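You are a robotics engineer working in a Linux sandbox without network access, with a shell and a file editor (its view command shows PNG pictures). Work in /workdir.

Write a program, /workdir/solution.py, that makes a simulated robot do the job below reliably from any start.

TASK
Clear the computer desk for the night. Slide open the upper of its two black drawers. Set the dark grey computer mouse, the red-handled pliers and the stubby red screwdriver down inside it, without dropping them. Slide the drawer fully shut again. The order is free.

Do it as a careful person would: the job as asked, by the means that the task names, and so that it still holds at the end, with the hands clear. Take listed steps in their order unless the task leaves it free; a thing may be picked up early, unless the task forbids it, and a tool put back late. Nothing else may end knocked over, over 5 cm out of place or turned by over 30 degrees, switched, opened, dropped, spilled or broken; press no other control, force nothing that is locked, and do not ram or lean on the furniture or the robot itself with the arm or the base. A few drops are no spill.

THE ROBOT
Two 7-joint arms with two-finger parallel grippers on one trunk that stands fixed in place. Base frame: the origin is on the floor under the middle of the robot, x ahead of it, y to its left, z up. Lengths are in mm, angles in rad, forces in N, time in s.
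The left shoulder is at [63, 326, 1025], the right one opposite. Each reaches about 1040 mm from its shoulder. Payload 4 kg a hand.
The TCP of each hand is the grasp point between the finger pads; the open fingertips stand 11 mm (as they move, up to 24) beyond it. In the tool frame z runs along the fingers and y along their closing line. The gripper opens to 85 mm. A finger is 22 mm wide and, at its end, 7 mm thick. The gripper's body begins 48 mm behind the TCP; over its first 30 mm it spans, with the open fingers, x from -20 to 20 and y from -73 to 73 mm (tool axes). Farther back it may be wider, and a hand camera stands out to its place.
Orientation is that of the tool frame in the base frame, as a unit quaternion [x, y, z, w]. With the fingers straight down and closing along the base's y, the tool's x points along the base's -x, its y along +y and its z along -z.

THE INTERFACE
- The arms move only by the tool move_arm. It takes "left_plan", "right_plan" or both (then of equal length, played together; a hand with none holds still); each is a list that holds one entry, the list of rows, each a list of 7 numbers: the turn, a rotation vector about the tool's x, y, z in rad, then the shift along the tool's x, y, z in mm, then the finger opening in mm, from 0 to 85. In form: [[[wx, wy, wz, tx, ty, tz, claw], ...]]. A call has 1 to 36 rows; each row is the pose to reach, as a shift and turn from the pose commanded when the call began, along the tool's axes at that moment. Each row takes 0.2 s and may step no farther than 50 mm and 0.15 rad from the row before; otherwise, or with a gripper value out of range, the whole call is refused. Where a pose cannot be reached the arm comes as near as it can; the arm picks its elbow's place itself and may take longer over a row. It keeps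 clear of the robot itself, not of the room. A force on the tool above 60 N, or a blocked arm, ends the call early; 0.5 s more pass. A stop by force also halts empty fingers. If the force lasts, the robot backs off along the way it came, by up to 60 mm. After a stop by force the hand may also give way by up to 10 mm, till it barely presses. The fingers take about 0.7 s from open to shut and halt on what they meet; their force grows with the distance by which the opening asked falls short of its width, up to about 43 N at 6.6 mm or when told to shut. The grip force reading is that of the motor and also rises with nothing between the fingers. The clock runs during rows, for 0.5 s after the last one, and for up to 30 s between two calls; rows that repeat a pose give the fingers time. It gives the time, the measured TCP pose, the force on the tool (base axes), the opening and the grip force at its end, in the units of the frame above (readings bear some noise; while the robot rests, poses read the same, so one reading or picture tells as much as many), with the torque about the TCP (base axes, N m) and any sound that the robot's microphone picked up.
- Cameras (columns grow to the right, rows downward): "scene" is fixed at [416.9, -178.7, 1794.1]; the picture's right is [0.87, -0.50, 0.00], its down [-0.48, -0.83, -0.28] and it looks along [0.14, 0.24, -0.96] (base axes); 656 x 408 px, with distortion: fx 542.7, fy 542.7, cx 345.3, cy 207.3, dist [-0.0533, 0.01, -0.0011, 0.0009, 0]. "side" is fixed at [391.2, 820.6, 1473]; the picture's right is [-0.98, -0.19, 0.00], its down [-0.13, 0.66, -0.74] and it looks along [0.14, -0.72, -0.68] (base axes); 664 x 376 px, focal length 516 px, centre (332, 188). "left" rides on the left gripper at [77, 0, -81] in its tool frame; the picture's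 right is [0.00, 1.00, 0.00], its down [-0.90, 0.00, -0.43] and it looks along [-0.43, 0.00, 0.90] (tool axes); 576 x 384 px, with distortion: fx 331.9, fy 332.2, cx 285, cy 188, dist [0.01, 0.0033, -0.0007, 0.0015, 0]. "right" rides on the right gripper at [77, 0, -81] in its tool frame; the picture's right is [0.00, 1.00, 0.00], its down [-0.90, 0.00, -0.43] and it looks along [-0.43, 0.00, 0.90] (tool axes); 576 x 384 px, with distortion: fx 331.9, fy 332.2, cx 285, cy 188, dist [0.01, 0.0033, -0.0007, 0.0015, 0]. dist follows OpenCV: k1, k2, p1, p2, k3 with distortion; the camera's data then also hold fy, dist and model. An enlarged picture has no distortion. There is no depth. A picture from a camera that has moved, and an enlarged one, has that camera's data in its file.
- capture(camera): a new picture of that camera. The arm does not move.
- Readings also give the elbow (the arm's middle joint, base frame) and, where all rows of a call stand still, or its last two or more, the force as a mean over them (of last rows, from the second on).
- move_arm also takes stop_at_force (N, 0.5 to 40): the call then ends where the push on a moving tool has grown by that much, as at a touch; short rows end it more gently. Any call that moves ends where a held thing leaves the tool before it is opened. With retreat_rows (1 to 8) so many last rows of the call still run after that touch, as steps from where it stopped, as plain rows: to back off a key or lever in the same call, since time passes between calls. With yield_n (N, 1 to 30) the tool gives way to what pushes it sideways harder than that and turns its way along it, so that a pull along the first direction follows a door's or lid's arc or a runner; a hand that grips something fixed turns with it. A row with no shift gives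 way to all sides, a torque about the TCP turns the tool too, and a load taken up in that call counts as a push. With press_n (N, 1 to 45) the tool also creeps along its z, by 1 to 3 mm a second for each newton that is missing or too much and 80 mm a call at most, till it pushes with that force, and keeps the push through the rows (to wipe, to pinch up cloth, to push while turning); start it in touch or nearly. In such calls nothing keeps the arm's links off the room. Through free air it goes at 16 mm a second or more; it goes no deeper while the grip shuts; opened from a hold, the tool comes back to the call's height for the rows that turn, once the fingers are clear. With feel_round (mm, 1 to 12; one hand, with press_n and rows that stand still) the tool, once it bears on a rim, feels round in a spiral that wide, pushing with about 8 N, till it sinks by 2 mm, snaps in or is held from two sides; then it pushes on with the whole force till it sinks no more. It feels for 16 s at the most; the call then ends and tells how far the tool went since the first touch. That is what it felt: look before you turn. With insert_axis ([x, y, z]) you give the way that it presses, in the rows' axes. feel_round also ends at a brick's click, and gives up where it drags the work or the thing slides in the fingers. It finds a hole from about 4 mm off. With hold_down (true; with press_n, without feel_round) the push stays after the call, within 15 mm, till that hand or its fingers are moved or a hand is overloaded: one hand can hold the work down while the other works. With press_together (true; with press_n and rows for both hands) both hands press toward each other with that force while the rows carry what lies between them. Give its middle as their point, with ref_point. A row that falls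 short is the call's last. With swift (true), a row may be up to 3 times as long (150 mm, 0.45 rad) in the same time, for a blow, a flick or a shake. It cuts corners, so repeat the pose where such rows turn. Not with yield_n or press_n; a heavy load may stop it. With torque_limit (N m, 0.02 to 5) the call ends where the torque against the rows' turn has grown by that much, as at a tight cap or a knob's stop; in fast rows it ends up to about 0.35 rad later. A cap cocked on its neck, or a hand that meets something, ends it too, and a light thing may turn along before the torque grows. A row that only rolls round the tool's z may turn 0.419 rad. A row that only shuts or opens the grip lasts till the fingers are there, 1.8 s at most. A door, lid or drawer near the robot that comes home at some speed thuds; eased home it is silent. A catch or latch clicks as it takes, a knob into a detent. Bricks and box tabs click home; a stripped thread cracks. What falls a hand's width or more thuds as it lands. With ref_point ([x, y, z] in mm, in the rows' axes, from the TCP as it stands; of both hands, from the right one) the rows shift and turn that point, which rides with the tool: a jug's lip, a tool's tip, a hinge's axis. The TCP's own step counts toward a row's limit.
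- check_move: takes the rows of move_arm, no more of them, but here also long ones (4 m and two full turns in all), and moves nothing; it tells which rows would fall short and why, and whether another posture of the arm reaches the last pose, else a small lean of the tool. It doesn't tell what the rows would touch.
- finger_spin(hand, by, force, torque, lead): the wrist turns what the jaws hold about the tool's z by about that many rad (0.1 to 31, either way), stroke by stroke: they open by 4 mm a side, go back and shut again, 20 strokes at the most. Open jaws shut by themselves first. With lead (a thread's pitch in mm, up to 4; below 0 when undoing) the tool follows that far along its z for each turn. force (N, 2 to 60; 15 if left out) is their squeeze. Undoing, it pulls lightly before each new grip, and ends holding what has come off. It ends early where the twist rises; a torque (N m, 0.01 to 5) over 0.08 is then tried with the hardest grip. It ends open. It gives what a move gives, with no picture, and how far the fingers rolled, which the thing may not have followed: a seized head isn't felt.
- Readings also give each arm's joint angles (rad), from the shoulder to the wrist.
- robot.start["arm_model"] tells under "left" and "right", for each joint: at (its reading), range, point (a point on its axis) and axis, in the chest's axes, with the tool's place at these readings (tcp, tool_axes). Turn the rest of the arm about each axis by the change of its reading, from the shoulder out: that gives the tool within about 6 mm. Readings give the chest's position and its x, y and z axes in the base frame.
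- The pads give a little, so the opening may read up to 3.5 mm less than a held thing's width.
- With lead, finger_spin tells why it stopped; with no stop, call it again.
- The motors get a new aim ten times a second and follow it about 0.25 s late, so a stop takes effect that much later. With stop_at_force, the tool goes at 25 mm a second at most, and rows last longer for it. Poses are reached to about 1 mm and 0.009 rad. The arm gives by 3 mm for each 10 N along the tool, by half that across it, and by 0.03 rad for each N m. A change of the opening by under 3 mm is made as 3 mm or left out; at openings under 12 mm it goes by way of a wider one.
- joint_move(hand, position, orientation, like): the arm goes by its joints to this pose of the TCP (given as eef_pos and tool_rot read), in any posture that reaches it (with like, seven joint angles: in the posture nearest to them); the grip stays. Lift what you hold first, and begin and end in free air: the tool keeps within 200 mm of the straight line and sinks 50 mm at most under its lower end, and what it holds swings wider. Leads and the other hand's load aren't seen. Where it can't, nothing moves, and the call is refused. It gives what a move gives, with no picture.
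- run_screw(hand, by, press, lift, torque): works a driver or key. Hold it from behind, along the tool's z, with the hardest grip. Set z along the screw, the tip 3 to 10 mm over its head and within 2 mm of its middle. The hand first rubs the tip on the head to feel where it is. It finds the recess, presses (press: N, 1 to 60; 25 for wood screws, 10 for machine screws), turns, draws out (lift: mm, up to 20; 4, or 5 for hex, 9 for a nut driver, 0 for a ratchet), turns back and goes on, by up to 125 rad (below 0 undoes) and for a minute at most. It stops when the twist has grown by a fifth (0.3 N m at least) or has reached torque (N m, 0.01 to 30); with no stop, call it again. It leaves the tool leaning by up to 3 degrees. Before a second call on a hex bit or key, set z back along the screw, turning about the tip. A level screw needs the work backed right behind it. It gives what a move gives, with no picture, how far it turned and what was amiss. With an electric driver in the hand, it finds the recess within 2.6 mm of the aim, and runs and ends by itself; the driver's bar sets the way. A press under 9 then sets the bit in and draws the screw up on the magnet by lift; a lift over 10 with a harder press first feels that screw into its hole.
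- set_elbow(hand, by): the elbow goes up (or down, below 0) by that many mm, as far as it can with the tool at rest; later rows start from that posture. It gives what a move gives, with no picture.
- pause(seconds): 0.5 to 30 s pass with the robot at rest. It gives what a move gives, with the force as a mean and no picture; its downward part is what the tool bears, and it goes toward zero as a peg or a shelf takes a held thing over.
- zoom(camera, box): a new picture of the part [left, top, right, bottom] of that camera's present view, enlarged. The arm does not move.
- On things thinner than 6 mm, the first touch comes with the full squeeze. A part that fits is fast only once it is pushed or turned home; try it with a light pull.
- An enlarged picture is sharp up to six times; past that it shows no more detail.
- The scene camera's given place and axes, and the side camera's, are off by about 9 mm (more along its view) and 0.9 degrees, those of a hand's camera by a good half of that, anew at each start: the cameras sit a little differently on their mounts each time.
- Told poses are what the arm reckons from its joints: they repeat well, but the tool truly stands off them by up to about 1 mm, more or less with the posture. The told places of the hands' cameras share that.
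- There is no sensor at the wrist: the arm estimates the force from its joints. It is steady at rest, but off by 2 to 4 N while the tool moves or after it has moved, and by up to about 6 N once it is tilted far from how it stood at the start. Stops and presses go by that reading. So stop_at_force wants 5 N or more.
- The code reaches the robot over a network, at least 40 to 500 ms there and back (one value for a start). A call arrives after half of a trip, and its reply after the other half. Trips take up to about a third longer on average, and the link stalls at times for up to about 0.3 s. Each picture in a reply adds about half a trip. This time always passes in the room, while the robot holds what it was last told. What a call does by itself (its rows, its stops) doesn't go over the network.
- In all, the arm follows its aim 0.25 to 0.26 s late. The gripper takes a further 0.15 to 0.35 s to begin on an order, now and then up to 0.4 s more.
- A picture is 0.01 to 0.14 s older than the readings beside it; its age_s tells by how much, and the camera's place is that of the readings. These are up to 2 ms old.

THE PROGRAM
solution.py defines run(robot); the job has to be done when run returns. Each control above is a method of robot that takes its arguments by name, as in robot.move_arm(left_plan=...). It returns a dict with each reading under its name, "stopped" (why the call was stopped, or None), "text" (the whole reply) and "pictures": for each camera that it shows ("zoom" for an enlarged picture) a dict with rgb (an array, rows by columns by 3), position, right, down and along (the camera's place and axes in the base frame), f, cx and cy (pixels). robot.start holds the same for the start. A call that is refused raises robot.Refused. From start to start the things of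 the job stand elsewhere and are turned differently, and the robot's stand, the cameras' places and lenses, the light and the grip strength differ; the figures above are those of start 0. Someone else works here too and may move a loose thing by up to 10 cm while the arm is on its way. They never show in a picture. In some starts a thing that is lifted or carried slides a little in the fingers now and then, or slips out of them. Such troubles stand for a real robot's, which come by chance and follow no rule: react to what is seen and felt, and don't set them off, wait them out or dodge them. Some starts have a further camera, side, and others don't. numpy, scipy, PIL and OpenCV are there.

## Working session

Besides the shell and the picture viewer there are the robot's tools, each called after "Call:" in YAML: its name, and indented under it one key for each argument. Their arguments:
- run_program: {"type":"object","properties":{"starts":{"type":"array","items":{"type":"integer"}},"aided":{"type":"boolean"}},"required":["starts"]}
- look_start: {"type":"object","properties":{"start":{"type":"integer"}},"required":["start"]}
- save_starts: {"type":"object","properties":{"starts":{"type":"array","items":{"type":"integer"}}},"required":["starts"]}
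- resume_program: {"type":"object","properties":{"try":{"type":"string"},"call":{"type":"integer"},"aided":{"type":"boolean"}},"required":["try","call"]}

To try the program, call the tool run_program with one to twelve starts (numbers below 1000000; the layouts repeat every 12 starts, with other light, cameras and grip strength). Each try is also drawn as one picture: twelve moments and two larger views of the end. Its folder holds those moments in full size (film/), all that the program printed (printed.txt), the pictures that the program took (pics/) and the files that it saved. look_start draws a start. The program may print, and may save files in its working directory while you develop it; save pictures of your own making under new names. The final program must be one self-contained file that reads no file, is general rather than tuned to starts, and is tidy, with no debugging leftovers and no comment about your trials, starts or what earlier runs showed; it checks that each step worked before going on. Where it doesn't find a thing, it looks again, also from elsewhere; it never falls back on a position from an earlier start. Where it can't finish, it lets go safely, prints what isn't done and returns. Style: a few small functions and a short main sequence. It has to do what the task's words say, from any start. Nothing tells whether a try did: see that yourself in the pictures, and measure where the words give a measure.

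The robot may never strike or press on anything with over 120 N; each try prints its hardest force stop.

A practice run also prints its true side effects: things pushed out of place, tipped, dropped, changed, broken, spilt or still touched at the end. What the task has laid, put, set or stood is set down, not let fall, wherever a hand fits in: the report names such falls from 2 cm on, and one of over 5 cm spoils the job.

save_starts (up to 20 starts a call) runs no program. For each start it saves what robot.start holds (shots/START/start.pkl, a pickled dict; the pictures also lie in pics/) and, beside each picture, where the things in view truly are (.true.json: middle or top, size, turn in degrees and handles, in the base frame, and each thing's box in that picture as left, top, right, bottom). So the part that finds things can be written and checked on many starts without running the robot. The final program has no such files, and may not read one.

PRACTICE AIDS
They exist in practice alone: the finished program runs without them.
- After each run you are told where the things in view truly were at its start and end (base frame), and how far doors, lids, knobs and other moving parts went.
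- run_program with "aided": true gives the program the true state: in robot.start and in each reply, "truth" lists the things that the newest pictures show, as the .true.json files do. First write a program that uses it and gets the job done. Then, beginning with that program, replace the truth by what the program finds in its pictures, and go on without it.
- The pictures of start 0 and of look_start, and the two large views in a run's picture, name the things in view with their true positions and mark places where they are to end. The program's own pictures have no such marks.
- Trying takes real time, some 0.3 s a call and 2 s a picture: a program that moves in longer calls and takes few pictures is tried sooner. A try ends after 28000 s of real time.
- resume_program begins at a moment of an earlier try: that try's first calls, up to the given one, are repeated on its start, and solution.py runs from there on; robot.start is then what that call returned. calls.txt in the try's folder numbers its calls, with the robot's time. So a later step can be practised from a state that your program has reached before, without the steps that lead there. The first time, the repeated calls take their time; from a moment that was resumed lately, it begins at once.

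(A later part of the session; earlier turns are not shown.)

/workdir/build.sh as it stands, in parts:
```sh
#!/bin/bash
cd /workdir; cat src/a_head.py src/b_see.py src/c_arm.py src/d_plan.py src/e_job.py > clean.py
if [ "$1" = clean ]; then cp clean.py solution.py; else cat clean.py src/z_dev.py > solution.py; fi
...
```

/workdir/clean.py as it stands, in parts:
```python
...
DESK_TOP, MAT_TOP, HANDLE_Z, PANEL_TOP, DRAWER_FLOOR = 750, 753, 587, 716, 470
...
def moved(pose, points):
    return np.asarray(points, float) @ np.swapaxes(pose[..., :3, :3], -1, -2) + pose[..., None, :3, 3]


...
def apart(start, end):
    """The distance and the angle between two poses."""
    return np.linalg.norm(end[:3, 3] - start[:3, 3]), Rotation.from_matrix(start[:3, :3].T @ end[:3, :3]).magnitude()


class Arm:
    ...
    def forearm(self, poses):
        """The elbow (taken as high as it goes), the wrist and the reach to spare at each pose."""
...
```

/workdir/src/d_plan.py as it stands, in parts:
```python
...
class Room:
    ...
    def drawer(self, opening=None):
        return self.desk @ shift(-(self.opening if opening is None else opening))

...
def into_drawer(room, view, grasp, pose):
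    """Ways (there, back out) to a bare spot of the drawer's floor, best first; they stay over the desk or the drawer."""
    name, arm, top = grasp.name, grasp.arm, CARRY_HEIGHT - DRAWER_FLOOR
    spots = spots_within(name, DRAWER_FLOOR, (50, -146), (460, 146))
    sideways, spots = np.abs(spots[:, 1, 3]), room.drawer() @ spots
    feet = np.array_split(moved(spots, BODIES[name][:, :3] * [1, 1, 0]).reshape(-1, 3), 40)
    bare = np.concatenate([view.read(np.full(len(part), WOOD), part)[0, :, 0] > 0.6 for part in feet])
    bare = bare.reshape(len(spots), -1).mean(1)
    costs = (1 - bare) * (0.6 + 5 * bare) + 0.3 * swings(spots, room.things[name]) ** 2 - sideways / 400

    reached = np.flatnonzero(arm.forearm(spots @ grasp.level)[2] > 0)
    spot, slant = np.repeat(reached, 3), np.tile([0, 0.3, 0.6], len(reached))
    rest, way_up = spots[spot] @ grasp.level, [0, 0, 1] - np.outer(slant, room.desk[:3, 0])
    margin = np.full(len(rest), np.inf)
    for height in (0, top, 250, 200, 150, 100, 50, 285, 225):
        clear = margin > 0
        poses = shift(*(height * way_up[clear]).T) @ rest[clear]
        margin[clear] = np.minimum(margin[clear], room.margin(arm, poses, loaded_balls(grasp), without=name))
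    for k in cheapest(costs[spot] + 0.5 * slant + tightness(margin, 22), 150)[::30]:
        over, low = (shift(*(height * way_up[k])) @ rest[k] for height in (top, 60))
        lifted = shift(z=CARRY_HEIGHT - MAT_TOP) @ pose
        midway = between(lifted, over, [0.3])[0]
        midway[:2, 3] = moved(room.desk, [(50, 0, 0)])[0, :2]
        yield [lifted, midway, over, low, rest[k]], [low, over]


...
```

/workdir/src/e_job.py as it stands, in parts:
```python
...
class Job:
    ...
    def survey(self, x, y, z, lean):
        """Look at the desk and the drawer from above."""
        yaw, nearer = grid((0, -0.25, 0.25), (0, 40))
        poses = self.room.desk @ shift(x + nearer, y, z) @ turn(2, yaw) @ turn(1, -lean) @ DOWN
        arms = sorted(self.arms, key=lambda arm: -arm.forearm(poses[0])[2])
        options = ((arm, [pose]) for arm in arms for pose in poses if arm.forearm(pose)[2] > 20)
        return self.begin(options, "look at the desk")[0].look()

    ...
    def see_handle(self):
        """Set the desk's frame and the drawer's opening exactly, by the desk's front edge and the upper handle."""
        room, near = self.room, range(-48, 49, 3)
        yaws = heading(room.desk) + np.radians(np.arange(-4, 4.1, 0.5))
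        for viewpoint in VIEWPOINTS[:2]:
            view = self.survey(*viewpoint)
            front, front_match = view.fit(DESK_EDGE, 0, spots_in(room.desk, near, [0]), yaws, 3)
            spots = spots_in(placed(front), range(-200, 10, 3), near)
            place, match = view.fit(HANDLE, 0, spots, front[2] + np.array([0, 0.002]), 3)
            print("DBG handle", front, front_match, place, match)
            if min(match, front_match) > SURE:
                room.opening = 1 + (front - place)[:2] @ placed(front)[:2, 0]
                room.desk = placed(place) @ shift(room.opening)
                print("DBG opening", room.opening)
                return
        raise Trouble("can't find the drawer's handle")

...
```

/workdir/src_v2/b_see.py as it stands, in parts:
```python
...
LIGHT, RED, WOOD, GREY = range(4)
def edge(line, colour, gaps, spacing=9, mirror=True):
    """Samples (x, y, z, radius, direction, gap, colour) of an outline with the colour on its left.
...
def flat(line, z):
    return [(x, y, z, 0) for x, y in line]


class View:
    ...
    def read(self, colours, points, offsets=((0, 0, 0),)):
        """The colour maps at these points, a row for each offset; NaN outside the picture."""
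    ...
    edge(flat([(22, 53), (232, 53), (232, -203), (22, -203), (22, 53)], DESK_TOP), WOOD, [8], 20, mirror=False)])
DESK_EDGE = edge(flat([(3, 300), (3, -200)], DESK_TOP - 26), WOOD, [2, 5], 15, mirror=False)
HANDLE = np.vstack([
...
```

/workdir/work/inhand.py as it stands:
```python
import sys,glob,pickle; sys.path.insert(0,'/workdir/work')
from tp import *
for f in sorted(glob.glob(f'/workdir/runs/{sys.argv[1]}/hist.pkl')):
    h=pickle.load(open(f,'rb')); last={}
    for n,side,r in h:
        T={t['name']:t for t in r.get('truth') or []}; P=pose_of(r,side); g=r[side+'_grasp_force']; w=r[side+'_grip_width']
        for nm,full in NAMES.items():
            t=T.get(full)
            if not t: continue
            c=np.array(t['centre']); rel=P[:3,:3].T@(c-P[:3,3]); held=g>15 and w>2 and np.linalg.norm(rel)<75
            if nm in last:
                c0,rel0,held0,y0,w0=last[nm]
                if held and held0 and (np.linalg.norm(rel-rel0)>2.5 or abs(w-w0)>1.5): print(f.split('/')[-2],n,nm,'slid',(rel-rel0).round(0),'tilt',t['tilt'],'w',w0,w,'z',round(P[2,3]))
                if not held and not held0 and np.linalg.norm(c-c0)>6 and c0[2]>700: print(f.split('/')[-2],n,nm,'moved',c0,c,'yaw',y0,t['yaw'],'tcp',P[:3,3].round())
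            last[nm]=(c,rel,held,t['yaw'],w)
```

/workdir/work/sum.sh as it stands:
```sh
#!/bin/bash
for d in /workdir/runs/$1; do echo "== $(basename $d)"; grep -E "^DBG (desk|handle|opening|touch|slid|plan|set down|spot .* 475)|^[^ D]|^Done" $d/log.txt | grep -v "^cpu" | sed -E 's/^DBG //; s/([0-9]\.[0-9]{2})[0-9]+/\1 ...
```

View /workdir/runs/010_start7/film.png

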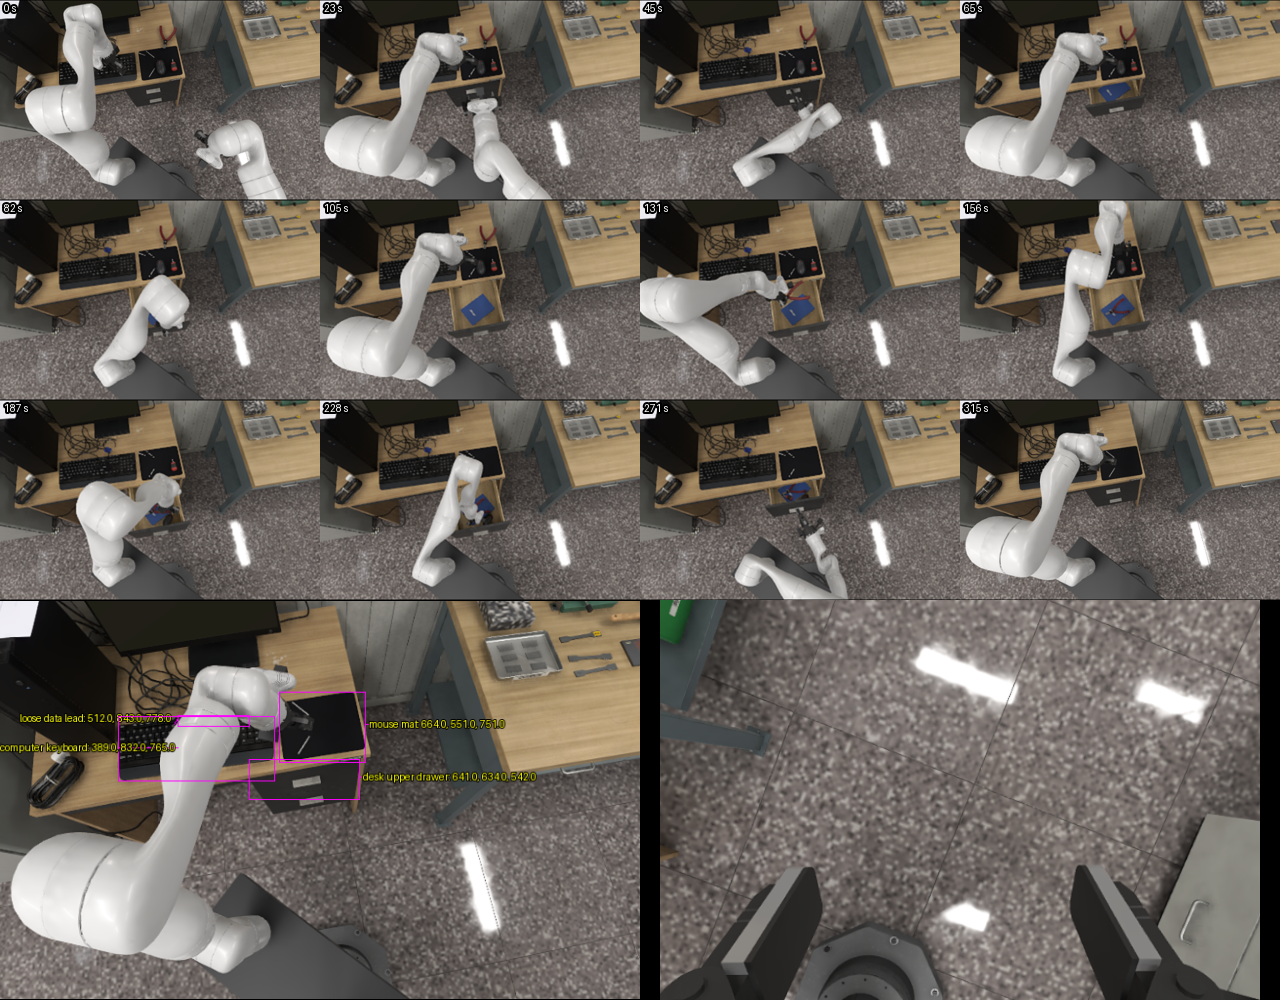

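```bash
cd /workdir && python3 work/t13.py '009_*' > /tmp/a.txt & cd /workdir && python3 work/t13.py '010_*' > /tmp/b.txt; wait; cat /tmp/a.txt /tmp/b.txt
```

```text
009_start1 5 l | 0.67 -0.006 -0.4 | 0.80 -0.005 -0.4 | 0.80 -0.006 -0.2 | 0.85 -0.005 +0.7 | 0.83 -0.004 +0.9 [ 2.1 -1. ] 0.88
009_start1 175 r | 0.69 -0.004 -0.0 | 0.84 -0.004 -0.0 | 0.84 -0.004 +0.0 | 0.88 -0.004 +1.1 | 0.85 -0.005 +0.9 [ 2.4 -4.5] 0.87
009_start10 5 l | 0.67 -0.006 -1.3 | 0.80 -0.005 -1.1 | 0.81 -0.005 -1.1 | 0.85 -0.005 -0.3 | 0.82 -0.001 -0.2 [3.3 3.7] 0.8
009_start10 154 r | 0.65 +0.004 +0.0 | 0.79 +0.005 +0.2 | 0.80 +0.009 +0.3 | 0.84 +0.007 +1.2 | 0.82 +0.009 +1.5 [-0.9 -3.7] 0.86
009_start10 168 r | 0.66 +0.005 -0.2 | 0.79 +0.005 -0.2 | 0.80 +0.008 -0.2 | 0.84 +0.007 +0.9 | 0.81 +0.008 +0.9 [-0.9 -3.7] 0.85
009_start10 182 r | 0.66 +0.004 -0.2 | 0.79 +0.007 +0.4 | 0.80 +0.008 +0.2 | 0.84 +0.008 +1.2 | 0.82 +0.008 +1.5 [-1.3 -3.3] 0.86
009_start3 5 r | 0.64 +0.004 -0.4 | 0.78 +0.007 +0.0 | 0.78 +0.008 -0.2 | 0.83 +0.006 +0.7 | 0.75 +0.004 +0.3 [-0.5  4.2] 0.84
009_start3 220 l | 0.71 -0.001 +0.7 | 0.84 +0.001 +1.1 | 0.85 -0.001 +0.9 | 0.89 +0.003 +2.1 | 0.82 +0.008 +2.8 [-8.8 -0.2] 0.87
009_start3 234 l | 0.72 +0.003 +0.9 | 0.85 +0.003 +1.3 | 0.85 +0.001 +1.3 | 0.89 +0.003 +2.1 | 0.82 +0.005 +2.4 [-8.1 -0. ] 0.86
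009_start3 248 l | 0.72 +0.001 +1.1 | 0.85 +0.005 +1.2 | 0.85 +0.004 +1.1 | 0.89 +0.004 +2.2 | 0.82 +0.006 +2.0 [-8.4  0.4] 0.87
009_start7 5 r | 0.71 +0.005 -1.8 | 0.83 +0.010 -1.5 | 0.84 +0.009 -1.6 | 0.88 +0.010 -0.6 | 0.86 +0.010 -0.5 [2.  7.3] 0.83
009_start7 472 r | 0.70 +0.006 -1.6 | 0.83 +0.010 -1.0 | 0.83 +0.012 -1.1 | 0.88 +0.010 -0.3 | 0.86 +0.014 +0.3 [1.3 6.7] 0.83
009_start8 5 l | 0.64 -0.001 +0.7 | 0.78 +0.001 +0.9 | 0.78 +0.001 +0.7 | 0.83 +0.001 +1.7 | 0.81 +0.004 +1.8 [3.  5.4] 0.9
009_start8 192 l | 0.65 +0.014 +2.8 | 0.77 +0.002 +0.6 | 0.78 +0.000 +0.6 | 0.83 +0.001 +1.3 | 0.81 +0.003 +1.5 [3.2 5.7] 0.89
009_start9 5 l | 0.67 +0.004 +0.8 | 0.80 +0.004 +0.8 | 0.81 +0.005 +0.9 | 0.86 +0.005 +1.9 | 0.82 +0.008 +1.9 [-3.5  8.4] 0.85
009_start9 257 r | 0.64 -0.003 +1.5 | 0.77 -0.003 +1.3 | 0.78 +0.001 +1.1 | 0.82 -0.002 +2.4 | 0.79 -0.001 +2.4 [-3.9  1.5] 0.86
old mean [0.68 0.   0.18] sd [0.03 0.01 1.16] min [ 0.64 -0.01 -1.82] max [0.72 0.01 2.81]
cut mean [0.81 0.   0.23] sd [0.03 0.01 0.85] min [ 0.77 -0.01 -1.46] max [0.85 0.01 1.33]
cut2 mean [0.81 0.   0.18] sd [0.03 0.01 0.84] min [ 0.78 -0.01 -1.56] max [0.85 0.01 1.33]
cut3 mean [0.86 0.   1.15] sd [0.03 0.01 0.9 ] min [ 0.82 -0.01 -0.56] max [0.89 0.01 2.44]
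side mean [0.82 0.01 1.29] sd [0.03 0.01 0.93] min [ 0.75 -0.01 -0.49] max [0.86 0.01 2.79]
010_start10 5 l | 0.64 -0.004 -1.1 | 0.78 -0.005 -1.1 | 0.78 -0.005 -0.9 | 0.83 -0.004 -0.2 | 0.81 -0.002 +0.0 [3.4 4.3] 0.76
010_start10 167 r | 0.63 +0.004 -0.4 | 0.76 +0.005 -0.2 | 0.78 +0.007 -0.2 | 0.82 +0.006 +0.8 | 0.81 +0.007 +0.7 [-0.5 -4.3] 0.85
010_start3 5 r | 0.62 +0.007 -0.4 | 0.76 +0.007 -0.4 | 0.76 +0.006 -0.3 | 0.81 +0.006 +0.6 | 0.75 +0.009 +0.7 [-0.1  4. ] 0.82
010_start3 169 r | 0.62 +0.009 -0.0 | 0.75 +0.009 +0.1 | 0.76 +0.009 +0.0 | 0.80 +0.004 +0.4 | 0.80 +0.009 +1.1 [-0.4  3.6] 0.81
010_start7 5 r | 0.68 +0.006 -1.7 | 0.81 +0.010 -1.5 | 0.82 +0.006 -1.7 | 0.87 +0.009 -0.8 | 0.82 +0.014 -0.4 [1.8 7.3] 0.81
010_start7 147 r | 0.69 +0.007 -2.2 | 0.82 +0.007 -1.9 | 0.82 +0.009 -1.8 | 0.87 +0.007 -1.1 | 0.85 +0.008 -0.7 [2.4 7.3] 0.8
010_start9 5 l | 0.65 +0.004 +0.6 | 0.78 +0.004 +0.6 | 0.79 +0.005 +0.9 | 0.84 +0.005 +1.5 | 0.81 +0.010 +1.9 [-3.6  8.6] 0.83
010_start9 169 l | 0.64 +0.003 +0.9 | 0.78 +0.007 +1.0 | 0.78 +0.011 +1.5 | 0.84 +0.005 +1.9 | 0.81 +0.011 +2.2 [-3.8  8.6] 0.83
old mean [ 0.65  0.   -0.53] sd [0.02 0.   1.01] min [ 0.62 -0.   -2.16] max [0.69 0.01 0.94]
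cut mean [ 0.78  0.01 -0.43] sd [0.02 0.   0.95] min [ 0.76 -0.01 -1.93] max [0.82 0.01 0.98]
cut2 mean [ 0.79  0.01 -0.31] sd [0.02 0.01 1.07] min [ 0.76 -0.01 -1.79] max [0.82 0.01 1.47]
cut3 mean [0.83 0.01 0.39] sd [0.02 0.   0.97] min [ 0.8  -0.   -1.06] max [0.87 0.01 1.86]
side mean [0.81 0.01 0.71] sd [0.03 0.   0.97] min [ 0.75 -0.   -0.69] max [0.85 0.01 2.24]
```

```bash
cd /workdir && python3 - <<'EOF'
s=open('src/b_see.py').read()
s=s.replace("DESK_EDGE = edge(flat([(3, 300), (3, -200)], DESK_TOP - 26), WOOD, [2, 5], 15, mirror=False)","DESK_EDGE = edge(flat([(3, 400), (3, -70)], DESK_TOP - 26), WOOD, [3, 6], 10, mirror=False)")
open('src/b_see.py','w').write(s)
s=open('src/e_job.py').read()
s=s.replace("room.opening = 1 + (front - place)","room.opening = (front - place)")
s=s.replace("arms = sorted(self.arms, key=lambda arm: -arm.forearm(poses[0])[2])","arms = sorted(self.arms, key=lambda arm: apart(arm.home, poses[0])[0])")
s=s.replace('''"""Look at the desk and the drawer from above."""''','''"""Look at the desk and the drawer from above, with the hand that would else be in the view."""''')
open('src/e_job.py','w').write(s)
s=open('src/d_plan.py').read()
s=s.replace("""        midway[:2, 3] = moved(room.desk, [(50, 0, 0)])[0, :2]
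""","""        sideways = np.clip((np.linalg.inv(room.desk) @ midway)[1, 3], -90, 90)
        midway[:2, 3] = moved(room.desk, [(50, sideways, 0)])[0, :2]
""")
s=s.replace("    sideways, spots = np.abs(spots[:, 1, 3]), room.drawer() @ spots","    off_centre, spots = np.abs(spots[:, 1, 3]), room.drawer() @ spots").replace("- sideways / 400","- off_centre / 400")
open('src/d_plan.py','w').write(s)
EOF
./build.sh
```

```text
802 clean.py
```

Call:
run_program:
  starts: [12,13,14,16,17,18,19,20,23]
  aided: true

```text
start 12: the program ran to its end; ended at 325 s after 149 calls; force stops 0; side effects: none; picture: runs/011_start12/film.png
truly, at the start (base frame, mm): desk upper drawer middle [902.0, 95.0, 542.0], slid to 0.0 (shut 0.0, open 362.0); computer mouse middle [820.0, 20.0, 770.0], turned 0.0 degrees; pliers middle [836.0, 126.0, 762.0], turned 0.0 degrees; stubby screwdriver middle [893.0, -50.0, 769.0], turned 168.0 degrees
truly, at the end (base frame, mm): desk upper drawer middle [902.0, 95.0, 542.0], slid to 0.0 (shut 0.0, open 362.0); computer mouse middle [1041.0, 156.0, 487.0], turned 0.0 degrees; pliers middle [972.0, 90.0, 492.0], turned -16.0 degrees; stubby screwdriver middle [1078.0, 55.0, 486.0], turned 168.0 degrees; computer power button middle [904.0, 697.0, 1085.0], slid to -0.0 (shut 0.0, open 3.0)
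truly, parts that move: desk upper drawer slides from 0 (shut) to 362 (open) mm: 0 at the start, 0 to 351.7 on the way, 0 at the end; computer power button slides from 0 (shut) to 3 (open) mm: -0 at the start, -0 to -0 on the way, -0 at the end; pliers' moving handle turns from 0 (shut) to 25 (open) degrees: -0 at the start, -0 to 0.6 on the way, 0.2 at the end; keyboard enter key slides from 0 (shut) to 3 (open) mm: -0 at the start, -0 to -0 on the way, -0 at the end; desk lower drawer slides from 0 (shut) to 362 (open) mm: 0 at the start, 0 to 0 on the way, 0 at the end
#149 Done.
#149 cpu 19

start 13: the program ran to its end; ended at 341 s after 149 calls; force stops 0; side effects: none; picture: runs/011_start13/film.png
truly, at the start (base frame, mm): desk upper drawer middle [952.0, 45.0, 542.0], slid to 0.0 (shut 0.0, open 362.0); computer mouse middle [870.0, -30.0, 770.0], turned 0.0 degrees; pliers middle [886.0, 76.0, 762.0], turned 0.0 degrees; stubby screwdriver middle [918.0, -133.0, 769.0], turned -169.0 degrees; loose cable tie middle [849.0, 29.0, 754.0]; pliers' moving handle middle [867.0, 21.0, 764.0], turned to -0.0 degrees (shut 0.0, open 25.0)
truly, at the end (base frame, mm): desk upper drawer middle [952.0, 45.0, 542.0], slid to 0.0 (shut 0.0, open 362.0); computer mouse middle [1128.0, 5.0, 494.0], turned 25.0 degrees; pliers middle [1121.0, 152.0, 483.0], turned 24.0 degrees; stubby screwdriver middle [1009.0, 22.0, 499.0], turned -126.0 degrees
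truly, parts that move: desk upper drawer slides from 0 (shut) to 362 (open) mm: 0 at the start, 0 to 342.4 on the way, 0 at the end; pliers' moving handle turns from 0 (shut) to 25 (open) degrees: -0 at the start, -0 to 0.1 on the way, 0 at the end; desk lower drawer slides from 0 (shut) to 362 (open) mm: 0 at the start, 0 to 0 on the way, 0 at the end; keyboard enter key slides from 0 (shut) to 3 (open) mm: -0 at the start, -0 to -0 on the way, -0 at the end
#149 Done.
#149 cpu 19

start 14: the program ran to its end; ended at 345 s after 149 calls; force stops 0; side effects: none; picture: runs/011_start14/film.png
truly, at the start (base frame, mm): desk upper drawer middle [952.0, 45.0, 542.0], slid to 0.0 (shut 0.0, open 362.0); computer mouse middle [870.0, -30.0, 770.0], turned 0.0 degrees; pliers middle [886.0, 76.0, 762.0], turned 0.0 degrees; stubby screwdriver middle [844.0, -122.0, 769.0], turned 174.0 degrees
truly, at the end (base frame, mm): desk upper drawer middle [952.0, 45.0, 542.0], slid to 0.0 (shut 0.0, open 362.0); computer mouse middle [1127.0, -16.0, 495.0], turned -7.0 degrees; pliers middle [1107.0, 137.0, 482.0], turned 16.0 degrees; stubby screwdriver middle [918.0, -49.0, 487.0], turned 127.0 degrees
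truly, parts that move: desk upper drawer slides from 0 (shut) to 362 (open) mm: 0 at the start, 0 to 335.4 on the way, 0 at the end; pliers' moving handle turns from 0 (shut) to 25 (open) degrees: -0 at the start, -0 to -0 on the way, 0 at the end; desk lower drawer slides from 0 (shut) to 362 (open) mm: 0 at the start, 0 to 0 on the way, 0 at the end; keyboard enter key slides from 0 (shut) to 3 (open) mm: -0 at the start, -0 to -0 on the way, -0 at the end
#149 Done.
#149 cpu 19

start 16: the program ran to its end; ended at 361 s after 157 calls; force stops 0; side effects: none; picture: runs/011_start16/film.png
truly, at the start (base frame, mm): desk upper drawer middle [952.0, 95.0, 542.0], slid to 0.0 (shut 0.0, open 362.0); computer mouse middle [870.0, 20.0, 770.0], turned 0.0 degrees; pliers middle [886.0, 126.0, 762.0], turned 0.0 degrees; stubby screwdriver middle [916.0, -62.0, 769.0], turned 28.0 degrees; loose cable tie middle [849.0, 79.0, 754.0]
truly, at the end (base frame, mm): desk upper drawer middle [952.0, 95.0, 542.0], slid to 0.2 (shut 0.0, open 362.0); computer mouse middle [1130.0, 42.0, 495.0], turned -7.0 degrees; pliers middle [1104.0, 194.0, 482.0], turned 17.0 degrees; stubby screwdriver middle [986.0, 178.0, 499.0], turned 65.0 degrees
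truly, parts that move: desk upper drawer slides from 0 (shut) to 362 (open) mm: 0 at the start, 0 to 344.7 on the way, 0.2 at the end; pliers' moving handle turns from 0 (shut) to 25 (open) degrees: -0 at the start, -0 to -0 on the way, 0 at the end; desk lower drawer slides from 0 (shut) to 362 (open) mm: 0 at the start, 0 to 0 on the way, 0 at the end; keyboard enter key slides from 0 (shut) to 3 (open) mm: -0 at the start, -0 to -0 on the way, -0 at the end; monitor power button slides from 0 (shut) to 3 (open) mm: -0 at the start, -0 to -0 on the way, -0 at the end
#19 open_drawer: the left hand fell short
#157 Done.
#157 cpu 18

start 17: the program ran to its end; ended at 341 s after 149 calls; force stops 0; side effects: none; picture: runs/011_start17/film.png
truly, at the start (base frame, mm): desk upper drawer middle [902.0, 45.0, 542.0], slid to 0.0 (shut 0.0, open 362.0); computer mouse middle [820.0, -30.0, 770.0], turned 0.0 degrees; pliers middle [836.0, 76.0, 762.0], turned 0.0 degrees; stubby screwdriver middle [808.0, -122.0, 769.0], turned 9.0 degrees
truly, at the end (base frame, mm): desk upper drawer middle [902.0, 45.0, 542.0], slid to 0.0 (shut 0.0, open 362.0); computer mouse middle [1014.0, 107.0, 495.0], turned 3.0 degrees; pliers middle [968.0, 39.0, 492.0], turned -15.0 degrees; stubby screwdriver middle [866.0, 149.0, 487.0], turned 39.0 degrees
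truly, parts that move: desk upper drawer slides from 0 (shut) to 362 (open) mm: 0 at the start, 0 to 346.4 on the way, 0 at the end; pliers' moving handle turns from 0 (shut) to 25 (open) degrees: -0 at the start, -0 to -0 on the way, -0 at the end; keyboard enter key slides from 0 (shut) to 3 (open) mm: -0 at the start, -0 to -0 on the way, -0 at the end; desk lower drawer slides from 0 (shut) to 362 (open) mm: 0 at the start, 0 to 0 on the way, 0 at the end
#149 Done.
#149 cpu 18

start 18: the program ran to its end; ended at 325 s after 149 calls; force stops 0; side effects: none; picture: runs/011_start18/film.png
truly, at the start (base frame, mm): desk upper drawer middle [902.0, 45.0, 542.0], slid to 0.0 (shut 0.0, open 362.0); computer mouse middle [820.0, -30.0, 770.0], turned 0.0 degrees; pliers middle [836.0, 76.0, 762.0], turned 0.0 degrees; stubby screwdriver middle [813.0, -113.0, 769.0], turned -145.0 degrees; keyboard enter key middle [874.0, 311.0, 774.0], slid to -0.0 (shut 0.0, open 3.0); computer keyboard middle [863.0, 363.0, 765.0], turned -92.0 degrees; loose cable tie middle [799.0, 29.0, 754.0]
truly, at the end (base frame, mm): desk upper drawer middle [902.0, 45.0, 542.0], slid to 0.1 (shut 0.0, open 362.0); computer mouse middle [995.0, 146.0, 495.0], turned 48.0 degrees; pliers middle [973.0, 38.0, 492.0], turned -15.0 degrees; stubby screwdriver middle [878.0, 125.0, 499.0], turned -135.0 degrees
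truly, parts that move: desk upper drawer slides from 0 (shut) to 362 (open) mm: 0 at the start, 0 to 352.1 on the way, 0.1 at the end; keyboard enter key slides from 0 (shut) to 3 (open) mm: -0 at the start, -0 to -0 on the way, -0 at the end; pliers' moving handle turns from 0 (shut) to 25 (open) degrees: -0 at the start, -0 to 0.1 on the way, -0 at the end; desk lower drawer slides from 0 (shut) to 362 (open) mm: 0 at the start, 0 to 0 on the way, 0 at the end
#149 Done.
#149 cpu 20

start 19: the program ran to its end; ended at 312 s after 152 calls; force stops 0; side effects: none; picture: runs/011_start19/film.png
truly, at the start (base frame, mm): desk upper drawer middle [641.0, 634.0, 542.0], slid to 0.0 (shut 0.0, open 362.0); computer mouse middle [637.0, 523.0, 770.0], turned 45.0 degrees; pliers middle [847.0, 602.0, 759.0], turned -153.0 degrees; stubby screwdriver middle [700.0, 474.0, 769.0], turned 45.0 degrees; keyboard enter key middle [433.0, 803.0, 774.0], slid to -0.0 (shut 0.0, open 3.0); loose cable tie middle [580.0, 550.0, 754.0]; loose data lead middle [512.0, 843.0, 778.0]; computer keyboard middle [389.0, 832.0, 765.0], turned -47.0 degrees; loose cable tie middle [645.0, 680.0, 754.0]; loose cable tie middle [675.0, 636.0, 754.0]; mouse mat middle [664.0, 551.0, 751.0], turned 45.0 degrees; video plug middle [542.0, 876.0, 758.0], turned 15.0 degrees; keyboard F3 key middle [349.0, 987.0, 777.0], slid to -0.0 (shut 0.0, open 3.0)
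truly, at the end (base frame, mm): desk upper drawer middle [641.0, 634.0, 542.0], slid to 0.1 (shut 0.0, open 362.0); computer mouse middle [652.0, 530.0, 487.0], turned 14.0 degrees; pliers middle [668.0, 620.0, 492.0], turned 158.0 degrees; stubby screwdriver middle [675.0, 712.0, 499.0], turned -2.0 degrees; loose cable tie middle [580.0, 550.0, 754.0]; mouse mat middle [664.0, 551.0, 751.0], turned 45.0 degrees; loose cable tie middle [675.0, 636.0, 754.0]; loose cable tie middle [645.0, 680.0, 754.0]; keyboard enter key middle [433.0, 803.0, 774.0], slid to -0.0 (shut 0.0, open 3.0); loose data lead middle [512.0, 843.0, 778.0]; computer keyboard middle [389.0, 832.0, 765.0], turned -47.0 degrees; video plug middle [542.0, 876.0, 758.0], turned 15.0 degrees
truly, parts that move: desk upper drawer slides from 0 (shut) to 362 (open) mm: 0 at the start, 0 to 304.3 on the way, 0.1 at the end; keyboard enter key slides from 0 (shut) to 3 (open) mm: -0 at the start, -0 to -0 on the way, -0 at the end; keyboard F3 key slides from 0 (shut) to 3 (open) mm: -0 at the start, -0 to -0 on the way, -0 at the end; pliers' moving handle turns from 0 (shut) to 25 (open) degrees: -0 at the start, -0 to -0 on the way, 0 at the end; desk lower drawer slides from 0 (shut) to 362 (open) mm: 0 at the start, 0 to 0 on the way, 0 at the end
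#152 Done.
#152 cpu 20

start 20: the program ran to its end; ended at 363 s after 170 calls; force stops 0; side effects: none; picture: runs/011_start20/film.png
truly, at the start (base frame, mm): desk upper drawer middle [952.0, 45.0, 542.0], slid to 0.0 (shut 0.0, open 362.0); computer mouse middle [870.0, -30.0, 770.0], turned 0.0 degrees; pliers middle [886.0, 76.0, 762.0], turned 0.0 degrees; stubby screwdriver middle [957.0, -115.0, 769.0], turned -28.0 degrees
truly, at the end (base frame, mm): desk upper drawer middle [952.0, 45.0, 542.0], slid to 0.0 (shut 0.0, open 362.0); computer mouse middle [1128.0, 16.0, 494.0], turned 10.0 degrees; pliers middle [1121.0, 158.0, 482.0], turned 25.0 degrees; stubby screwdriver middle [930.0, -31.0, 499.0], turned -72.0 degrees
truly, parts that move: desk upper drawer slides from 0 (shut) to 362 (open) mm: 0 at the start, 0 to 336.4 on the way, 0 at the end; pliers' moving handle turns from 0 (shut) to 25 (open) degrees: -0 at the start, -0 to -0 on the way, -0 at the end; desk lower drawer slides from 0 (shut) to 362 (open) mm: 0 at the start, 0 to 0 on the way, 0 at the end; keyboard enter key slides from 0 (shut) to 3 (open) mm: -0 at the start, -0 to -0 on the way, -0 at the end
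#170 Done.
#170 cpu 20

start 23: the program ran to its end; ended at 335 s after 149 calls; force stops 0; side effects: none; picture: runs/011_start23/film.png
truly, at the start (base frame, mm): desk upper drawer middle [952.0, 45.0, 542.0], slid to 0.0 (shut 0.0, open 362.0); computer mouse middle [870.0, -30.0, 770.0], turned 0.0 degrees; pliers middle [886.0, 76.0, 762.0], turned 0.0 degrees; stubby screwdriver middle [850.0, -119.0, 769.0], turned 130.0 degrees
truly, at the end (base frame, mm): desk upper drawer middle [952.0, 45.0, 542.0], slid to 0.0 (shut 0.0, open 362.0); computer mouse middle [915.0, -44.0, 494.0], turned -70.0 degrees; pliers middle [1124.0, 151.0, 483.0], turned 24.0 degrees; stubby screwdriver middle [1127.0, -32.0, 486.0], turned 123.0 degrees
truly, parts that move: desk upper drawer slides from 0 (shut) to 362 (open) mm: 0 at the start, 0 to 346.7 on the way, 0 at the end; pliers' moving handle turns from 0 (shut) to 25 (open) degrees: -0 at the start, -0 to 0.1 on the way, 0 at the end; desk lower drawer slides from 0 (shut) to 362 (open) mm: 0 at the start, 0 to 0 on the way, 0 at the end; keyboard enter key slides from 0 (shut) to 3 (open) mm: -0 at the start, -0 to -0 on the way, -0 at the end
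#149 Done.
#149 cpu 19
```

```bash
cd /workdir; work/sum.sh '011*'; sed -n 1,45p runs/011_start16/log.txt | cut -c1-220; python3 work/inhand.py '011*'; grep -h "slid" -B1 runs/01[01]*/log.txt | grep "yiel" | sed -E 's/.*F=(\[[^]]*\]).* g=([0-9.]+).*/\1 \2/' | tr '\n' ' '
```

```text
== 011_start12
desk [730.35 95.75 0.01] 0.80|handle [725.67 98.71 0.02] 0.84 [723.56 95.85 0.02] 0.85|opening 2.17|touch [ 0.75 0.75 10.31]|slid 139.30 14.7|slid 347.88 16.0|plan pliers left 1.26 21 0 [ 0.45 -0. -0.89] |set down 12.25 22.1|spot pliers 475 [645.69 51.54 6.01] 0.96|plan mouse left 1.02 54 0 [ 0.41 -0. -0.91] |set down -0.00 53.6|spot mouse 475 [681.34 148.33 6.36] 0.79|plan screwdriver right 0.96 35 0 [-0.71 0. -0.71] |set down -0.35 35.5|spot screwdriver 475 [729.13 45.3 2.92] 0.71|slid 141.74 16.0|touch [-0.01 0.01 11.34]|slid -5.50 14.7|handle [725.55 97.8 0.02] 0.85 [723.44 95.87 0.02] 0.85|opening 2.15|Done.|
checks failed: 0
== 011_start13
desk [780.9 44.3 -0. ] 0.88|handle [784.08 46.94 0.01] 0.82 [785.11 44.32 0.02] 0.78|opening -1.00|touch [-0.6 -0.12 -1.75]|slid 139.57 14.8|slid 347.25 15.9|plan pliers left 1.89 21 0 [ 0.71 -0. -0.71] |set down 6.28 22.0|spot pliers 475 [827.14 138.07 0.4 ] 0.88|plan mouse right 1.26 54 0 [ 0.54 -0. -0.84] |set down 8.81 53.6|spot mouse 475 [784.59 -1.88 0.41] 0.83|plan screwdriver right 0.72 35 0 [-0.63 0. -0.78] |set down 12.25 35.7|spot screwdriver 475 [665.37 14.64 4.08] 0.95|slid 140.90 15.9|touch [-0.18 -0.04 10.57]|slid 1.45 14.8|handle [784.29 44.07 0.01] 0.82 [785.29 44.26 0.01] 0.77|opening -1.00|Done.|
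checks failed: 0
== 011_start14
desk [792.15 51.8 0.03] 0.86|handle [786.9 45.94 0.02] 0.86 [788.53 42.39 0.02] 0.84|opening -1.55|touch [ 1.02 -1.08 -5.49]|slid 136.92 14.8|slid 344.21 16.0|plan pliers left 1.81 21 0 [ 0.67 -0. -0.74] |set down 8.21 22.0|spot pliers 475 [819.42 115.63 0.28] 0.92|plan mouse right 1.26 54 0 [ 0.54 -0. -0.84] |set down 10.61 53.6|spot mouse 475 [792.85 -20.63 -0.15] 0.76|plan screwdriver right 0.34 35 0 [-0.45 0. -0.89] |set down 12.81 35.5|spot screwdriver 475 [587.11 -53.31 2.23] 0.73|slid 143.07 16.0|touch [ 1.26 -0.02 4.53]|slid 4.72 14.8|handle [780.4 38.68 0.03] 0.85 [780.11 45.27 0.03] 0.85|opening 0.12|Done.|
checks failed: 0
== 011_start16
desk [773.4 99.65 0. ] 0.83|handle [780.33 96.11 0.02] 0.84 [779.38 100.39 0.02] 0.86|opening 0.86|touch [-0.65 -0.94 3.74]|slid 139.91 14.8|open_drawer: the left hand fell short|handle [780.99 99.9 0.02] 0.70 [638.96 97.15 0.02] 0.64|opening 142.05|slid 347.14 16.0|plan pliers left 1.64 21 0 [ 0.63 -0. -0.78] |set down 7.92 22.0|spot pliers 475 [801.82 178.25 0.3 ] 0.92|plan mouse left 1.26 54 0 [ 0.54 -0. -0.84] |set down 9.81 53.6|spot mouse 475 [785.91 39.5 6.21] 0.8|plan screwdriver right 0.51 35 0 [ 0.54 -0. -0.84] |set down 12.64 35.6|spot screwdriver 475 [644.01 174.15 1.13] 0.9|slid 142.73 16.0|touch [-0.03 -0.79 11.25]|slid 0.63 14.8|handle [780.41 102.73 0.02] 0.84 [779.4 100.06 0.02] 0.86|opening 1.06|Done.|
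checks failed: 0
== 011_start17
desk [726.6 59.45 0. ] 0.83|handle [728.1 56.1 0.03] 0.88 [727.56 45.37 0.03] 0.88|opening 0.82|touch [0.43 0.03 5.66]|slid 139.69 14.7|slid 346.36 16.0|plan pliers left 1.43 21 0 [ 0.54 -0. -0.84] |set down 12.54 22.1|spot pliers 475 [648.47 -0.78 6.03] 0.98|plan mouse right 0.96 54 0 [ 0.36 -0. -0.93] |set down 13.12 54.1|spot mouse 475 [665.89 96.19 0.1 ] 0.81|plan screwdriver right 0.03 35 0 [ 0.16 -0. -0.99] |set down 11.31 35.5|spot screwdriver 475 [523.48 137.28 0.63] 0.76|slid 141.65 16.0|touch [ 0.94 -0.49 10.89]|slid -2.06 15.2|handle [728.74 46.26 0.03] 0.88 [727.85 45.27 0.03] 0.87|opening 0.91|Done.|
checks failed: 0
== 011_start18
desk [735. 47.15 0.01] 0.83|handle [722.64 49.86 0.02] 0.84 [721.11 46.42 0.02] 0.80|opening 1.61|touch [-0.67 -0.4 12.57]|slid 139.53 14.8|slid 346.09 16.0|plan pliers left 1.34 21 0 [ 0.5 -0. -0.87] |set down 13.36 22.0|spot pliers 475 [644.83 0.54 6.03] 0.95|plan mouse right 0.96 54 0 [ 0.36 -0. -0.93] |set down 13.72 54.0|spot mouse 475 [642.41 132.28 0.75] 0.78|plan screwdriver right 0.20 35 0 [-0.36 0. -0.93] |set down 13.86 35.6|spot screwdriver 475 [525.01 114.91 3.88] 0.89|slid 141.36 16.0|touch [-1.06 0.04 11.44]|slid -7.73 15.2|handle [722.37 48.5 0.02] 0.84 [721.19 46.59 0.03] 0.81|opening 1.22|Done.|
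checks failed: 0
== 011_start19
desk [498.75 486.95 0.8 ] 0.72|handle [519.78 512.76 0.82] 0.84 [522.65 511.25 0.82] 0.82|opening -0.86|touch [ 0.06 -0.32 2.13]|slid 138.11 15.0|slid 306.27 16.0|plan pliers left 1.02 21 0 [-0.26 0. -0.97] |set down 17.26 22.1|spot pliers 475 [432.77 434.78 2.78] 0.89|plan mouse left 0.75 54 0 [-0. -0. -1.] |set down 5.70 53.7|spot mouse 475 [440.12 312.42 0.3 ] 0.72|plan screwdriver left 1.97e-31 35 0 [ 0. 0. -1.] |set down 12.55 35.7|spot screwdriver 475 [467.04 493.08 6.2 ] 0.87|slid 144.02 16.0|touch [ 0.76 -0.26 9.15]|slid -2.40 15.0|handle [523.95 511.24 0.82] 0.84 [523.31 511.79 0.82] 0.81|opening 0.03|Done.|
checks failed: 5
== 011_start20
desk [785.55 42.5 -0. ] 0.89|handle [786.3 43.24 0.02] 0.86 [787.14 51.14 0.02] 0.85|opening -0.98|touch [ 0.18 -0.6 -4.34]|slid 138.12 14.8|slid 344.14 16.1|plan pliers left 1.89 21 0 [ 0.71 -0. -0.71] |set down 5.78 22.1|spot pliers 475 [828.51 147.8 0.42] 0.92|plan mouse right 1.26 54 0 [ 0.54 -0. -0.84] |set down 8.71 53.2|spot mouse 475 [794.94 8.54 0.16] 0.84|plan screwdriver left 1.72 35 0 [ 0.87 -0. -0.5 ] |set down 0.44 35.5|plan screwdriver left 0.34 35 0 [ 0.45 -0. -0.89] |set down 13.31 36.0|spot screwdriver 475 [600.07 -37.77 5.01] 0.89|slid 143.48 16.1|touch [ 0.51 -0.25 9.25]|slid 6.60 14.8|handle [785.95 52.38 0.02] 0.87 [786.65 50.54 0.02] 0.84|opening -0.66|Done.|
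checks failed: 0
== 011_start23
desk [794.1 40.55 0.03] 0.86|handle [778.54 40.72 0.01] 0.85 [777.83 43.32 0.01] 0.83|opening 0.68|touch [-0.11 -0.24 5.16]|slid 139.97 14.9|slid 346.74 15.9|plan pliers left 1.89 21 0 [ 0.71 -0. -0.71] |set down 6.18 21.9|spot pliers 475 [830.51 132.66 0.4 ] 0.87|plan mouse right 1.18 54 0 [ 0.5 -0. -0.87] |set down 13.44 53.7|spot mouse 475 [572.52 -47.67 4.92] 0.7|plan screwdriver left 1.28 35 0.09 [-0.74 -0.07 -0.67] |set down 0.33 36.7|spot screwdriver 475 [783.97 -42.88 2.05] 0.65|slid 142.40 15.9|touch [-0.12 -0.04 10.57]|slid -2.66 14.9|handle [785.63 39.44 0.02] 0.84 [786.5 36.28 0.02] 0.81|opening -0.81|Done.|
checks failed: 0
DBG mount [array([ 3.12, -3.5 , -0.73]), array([-2.3 , -4.25, -3.31])]
  #1 join l t=8 p=[512, 521, 1025] F=[0.7, 1.0, 0.7] w=85.2 g=0.1 q=[-0.2, 0.2, 0.2, 1.8, -0.1, 0.8, 0.1]   
  #2 join r t=16 p=[511, -521, 1025] F=[1.9, -0.9, 0.5] w=85.2 g=0.0 q=[-0.2, 0.2, 0.2, 1.8, -0.1, 0.7, 0.1]   
DBG desk [773.4   99.65   0.  ] 0.836939811706543
  #4 move l t=21 p=[584, 60, 1091] F=[-0.2, 1.0, 0.6] w=85.2 g=0.0 q=[0.7, 0.3, -0.1, 1.8, 1.0, 0.7, -1.5]   
  #5 capture {'camera': 'left'}
DBG handle [780.33  96.11   0.02] 0.8424351468999335 [779.38 100.39   0.02] 0.8618083298206329
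DBG opening 0.864184225647942
  #7 move l t=26 p=[512, 522, 1024] F=[-0.3, -0.3, -0.3] w=85.2 g=0.1 q=[-0.2, 0.2, 0.2, 1.8, -0.1, 0.8, 0.1]   
  #8 join l t=27 p=[511, 521, 1025] F=[0.0, 0.5, -1.1] w=85.2 g=0.1 q=[-0.2, 0.2, 0.2, 1.8, -0.1, 0.7, 0.1]   
  #10 move l t=33 p=[717, 98, 593] F=[-0.9, -0.6, 0.6] w=85.2 g=0.0 q=[0.2, 2.0, -0.7, 1.3, 0.1, -1.6, -1.0]   
  #11 move l t=35 p=[717, 98, 593] F=[-0.8, -0.7, 0.5] w=38.8 g=0.2 q=[0.1, 2.0, -0.7, 1.3, 0.1, -1.6, -1.0]   
  #12 move l t=40 p=[777, 100, 586] F=[-0.8, -0.1, -0.1] w=38.8 g=0.1 q=[0.2, 2.0, -0.7, 1.1, 0.1, -1.5, -1.0] {'stop': 7} stopped in row 24 (left hand): TOUCH 
DBG touch [-0.65 -0.94  3.74]
  #13 move l t=41 p=[774, 100, 588] F=[-1.1, 0.4, 1.2] w=38.8 g=0.1 q=[0.2, 2.0, -0.7, 1.1, 0.1, -1.5, -1.0]   
  #14 move l t=44 p=[775, 100, 589] F=[-2.1, 1.0, 4.0] w=14.8 g=27.8 q=[0.2, 2.0, -0.7, 1.1, 0.1, -1.5, -1.0]   
  #15 move l t=46 p=[635, 97, 589] F=[1.9, -1.0, 2.5] w=14.8 g=28.2 q=[0.2, 2.0, -0.6, 1.5, 0.1, -1.9, -1.0] {'yiel': 10}  
DBG slid 139.91431576908408 14.8
  #16 move l t=48 p=[634, 97, 588] F=[-1.3, 0.5, 1.5] w=39.6 g=0.1 q=[0.2, 2.0, -0.6, 1.5, 0.1, -1.9, -1.0]   
  #17 move l t=50 p=[580, 96, 592] F=[0.4, -1.3, 0.5] w=39.6 g=0.1 q=[0.2, 2.1, -0.7, 1.6, 0.1, -2.1, -0.9]   
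  #18 move l t=52 p=[580, 96, 592] F=[-1.1, 0.4, 0.4] w=85.2 g=0.1 q=[0.2, 2.1, -0.7, 1.6, 0.1, -2.1, -0.9]   
  #19 move l t=55 p=[582, 96, 899] F=[-1.5, 0.1, 1.4] w=85.2 g=0.1 q=[-0.0, 2.2, -1.7, 2.2, 0.7, -2.1, 0.5]   
open_drawer: the left hand fell short
  #20 move l t=56 p=[583, 97, 930] F=[-1.7, 1.0, 1.1] w=85.2 g=0.0 q=[0.1, 2.2, -1.8, 2.2, 0.7, -2.1, 0.6]   
  #21 join l t=65 p=[511, 522, 1025] F=[1.0, -0.4, -1.6] w=85.2 g=0.1 q=[-0.3, 0.2, 0.2, 1.8, -0.1, 0.7, 0.1]   
  #23 move l t=69 p=[592, 56, 1091] F=[-1.0, -0.1, 0.0] w=85.2 g=0.1 q=[0.7, 0.3, -0.0, 1.7, 1.0, 0.7, -1.4]   
  #24 capture {'camera': 'left'}
DBG handle [780.99  99.9    0.02] 0.7093812658431682 [638.96  97.15   0.02] 0.6409836113452911
DBG opening 142.05700840617408
  #26 move l t=74 p=[511, 521, 1024] F=[0.3, 1.5, 0.2] w=85.2 g=0.1 q=[-0.2, 0.2, 0.2, 1.8, -0.1, 0.8, 0.1]   
  #27 join l t=75 p=[512, 521, 1025] F=[0.3, 2.0, 1.3] w=85.2 g=0.1 q=[-0.2, 0.2, 0.2, 1.8, -0.1, 0.8, 0.1]   
  #29 move l t=81 p=[671, 97, 770] F=[0.3, 2.0, -0.5] w=85.2 g=0.0 q=[0.3, 1.1, -0.3, 0.9, 0.3, 1.1, 1.0]   
  #30 move l t=83 p=[671, 98, 771] F=[0.2, 2.1, -0.3] w=42.0 g=0.1 q=[0.3, 1.1, -0.3, 0.9, 0.3, 1.1, 1.0]   
  #31 move l t=87 p=[670, 98, 714] F=[0.8, -0.3, 1.3] w=42.0 g=0.1 q=[0.3, 1.2, -0.3, 1.0, 0.3, 1.0, 1.0] {'stop': 8}  
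  #32 move l t=89 p=[670, 98, 714] F=[-0.9, 0.3, 2.7] w=16.0 g=28.2 q=[0.3, 1.2, -0.3, 1.0, 0.3, 1.0, 1.0]   
  #33 move l t=93 p=[465, 94, 714] F=[2.8, 2.8, 1.2] w=16.0 g=28.0 q=[0.4, 0.9, -0.2, 1.8, 0.3, 0.5, 0.7] {'yiel': 10}  
DBG slid 347.1408016664913 16.0
  #34 move l t=95 p=[463, 92, 713] F=[0.3, 0.9, -0.3] w=42.0 g=0.0 q=[0.4, 0.9, -0.2, 1.8, 0.3, 0.5, 0.7]   
  #35 move l t=96 p=[464, 94, 770] F=[0.6, 1.3, -0.3] w=42.0 g=0.0 q=[0.4, 0.8, -0.2, 1.8, 0.3, 0.6, 0.8]   
  #36 move l t=99 p=[464, 94, 770] F=[0.5, 1.4, -0.3] w=85.2 g=0.0 q=[0.4, 0.8, -0.2, 1.8, 0.3, 0.6, 0.8]   
  #38 move l t=104 p=[513, 520, 1027] F=[-0.6, 0.3, -0.8] w=84.8 g=0.1 q=[-0.2, 0.2, 0.2, 1.8, -0.1, 0.8, 0.1]   
  #39 join l t=105 p=[512, 521, 1025] F=[0.5, 1.2, -1.3] w=84.8 g=0.0 q=[-0.2, 0.2, 0.2, 1.8, -0.1, 0.8, 0.1]   
  #41 move l t=110 p=[590, 55, 1091] F=[0.4, 0.4, 0.2] w=84.8 g=0.0 q=[0.7, 0.3, -0.0, 1.7, 1.0, 0.7, -1.5]   
  #42 capture {'camera': 'left'}
DBG spot pliers 753 [923.7  105.28   0.02] 0.95
011_start12 109 screwdriver slid [ 2. -1. -2.] tilt 4 w 35.5 35.5 z 496
011_start14 56 pliers slid [ 2. -0. -3.] tilt 2 w 22.0 22.0 z 506
011_start14 82 mouse slid [-1. -0.  3.] tilt 11 w 53.6 53.6 z 508
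011_start16 63 pliers slid [ 2.  1. -2.] tilt 2 w 22.0 22.0 z 506
011_start16 89 mouse slid [-1.  0.  3.] tilt 10 w 53.6 53.6 z 508
011_start19 82 mouse slid [-1. -0. -3.] tilt 11 w 53.7 53.7 z 501
[4.6, 0.7, -0.7] 41.6 [5.6, -1.6, 3.0] 41.7 [-5.6, 0.7, 4.8] 42.0 [8.5, 2.3, -1.0] 20.6 [8.7, 2.3, -0.7] 21.3 [-6.4, -0.6, 3.6] 21.0 [0.7, 8.2, 1.6] 21.4 [0.5, 4.2, 3.4] 21.8 [-0.3, -4.2, 0.9] 21.5 [0.6, -0.6, 1.8] 26.0 [3.4, 3.6, 0.7] 25.6 [-3.4, -1.8, 2.2] 25.9 [3.6, -2.0, 3.8] 37.5 [4.4, -1.2, 2.0] 38.2 [-2.5, 2.8, 2.3] 37.7 [3.0, 0.0, 4.5] 27.9 [0.8, -1.1, -0.5] 27.9 [-4.6, -0.6, 0.6] 28.2 [8.5, -2.7, 0.0] 21.8 [7.0, 0.7, 0.0] 21.4 [-5.6, 3.3, 5.0] 21.8 [1.9, -1.0, 2.5] 28.2 [2.8, 2.8, 1.2] 28.0 [-2.4, -2.3, 1.9] 28.1 [3.8, 3.8, 5.0] 42.9 [5.7, 2.8, 0.3] 42.5 [-4.2, -2.2, 1.8] 42.7 [4.0, 2.7, 0.9] 34.5 [4.0, 2.4, -0.4] 34.5 [-3.8, -1.5, 0.5] 34.9 [2.4, 5.4, -0.4] 19.7 [0.4, 7.3, 0.0] 19.8 [-2.2, -6.1, 0.7] 19.9 [7.5, -2.9, -4.4] 40.1 [5.8, -1.5, 0.5] 40.0 [-4.9, 0.5, 2.0] 39.8 [4.8, -5.4, 0.7] 36.6 [3.9, -3.5, -0.1] 36.7 [-5.3, 6.3, 3.9] 37.0 
```

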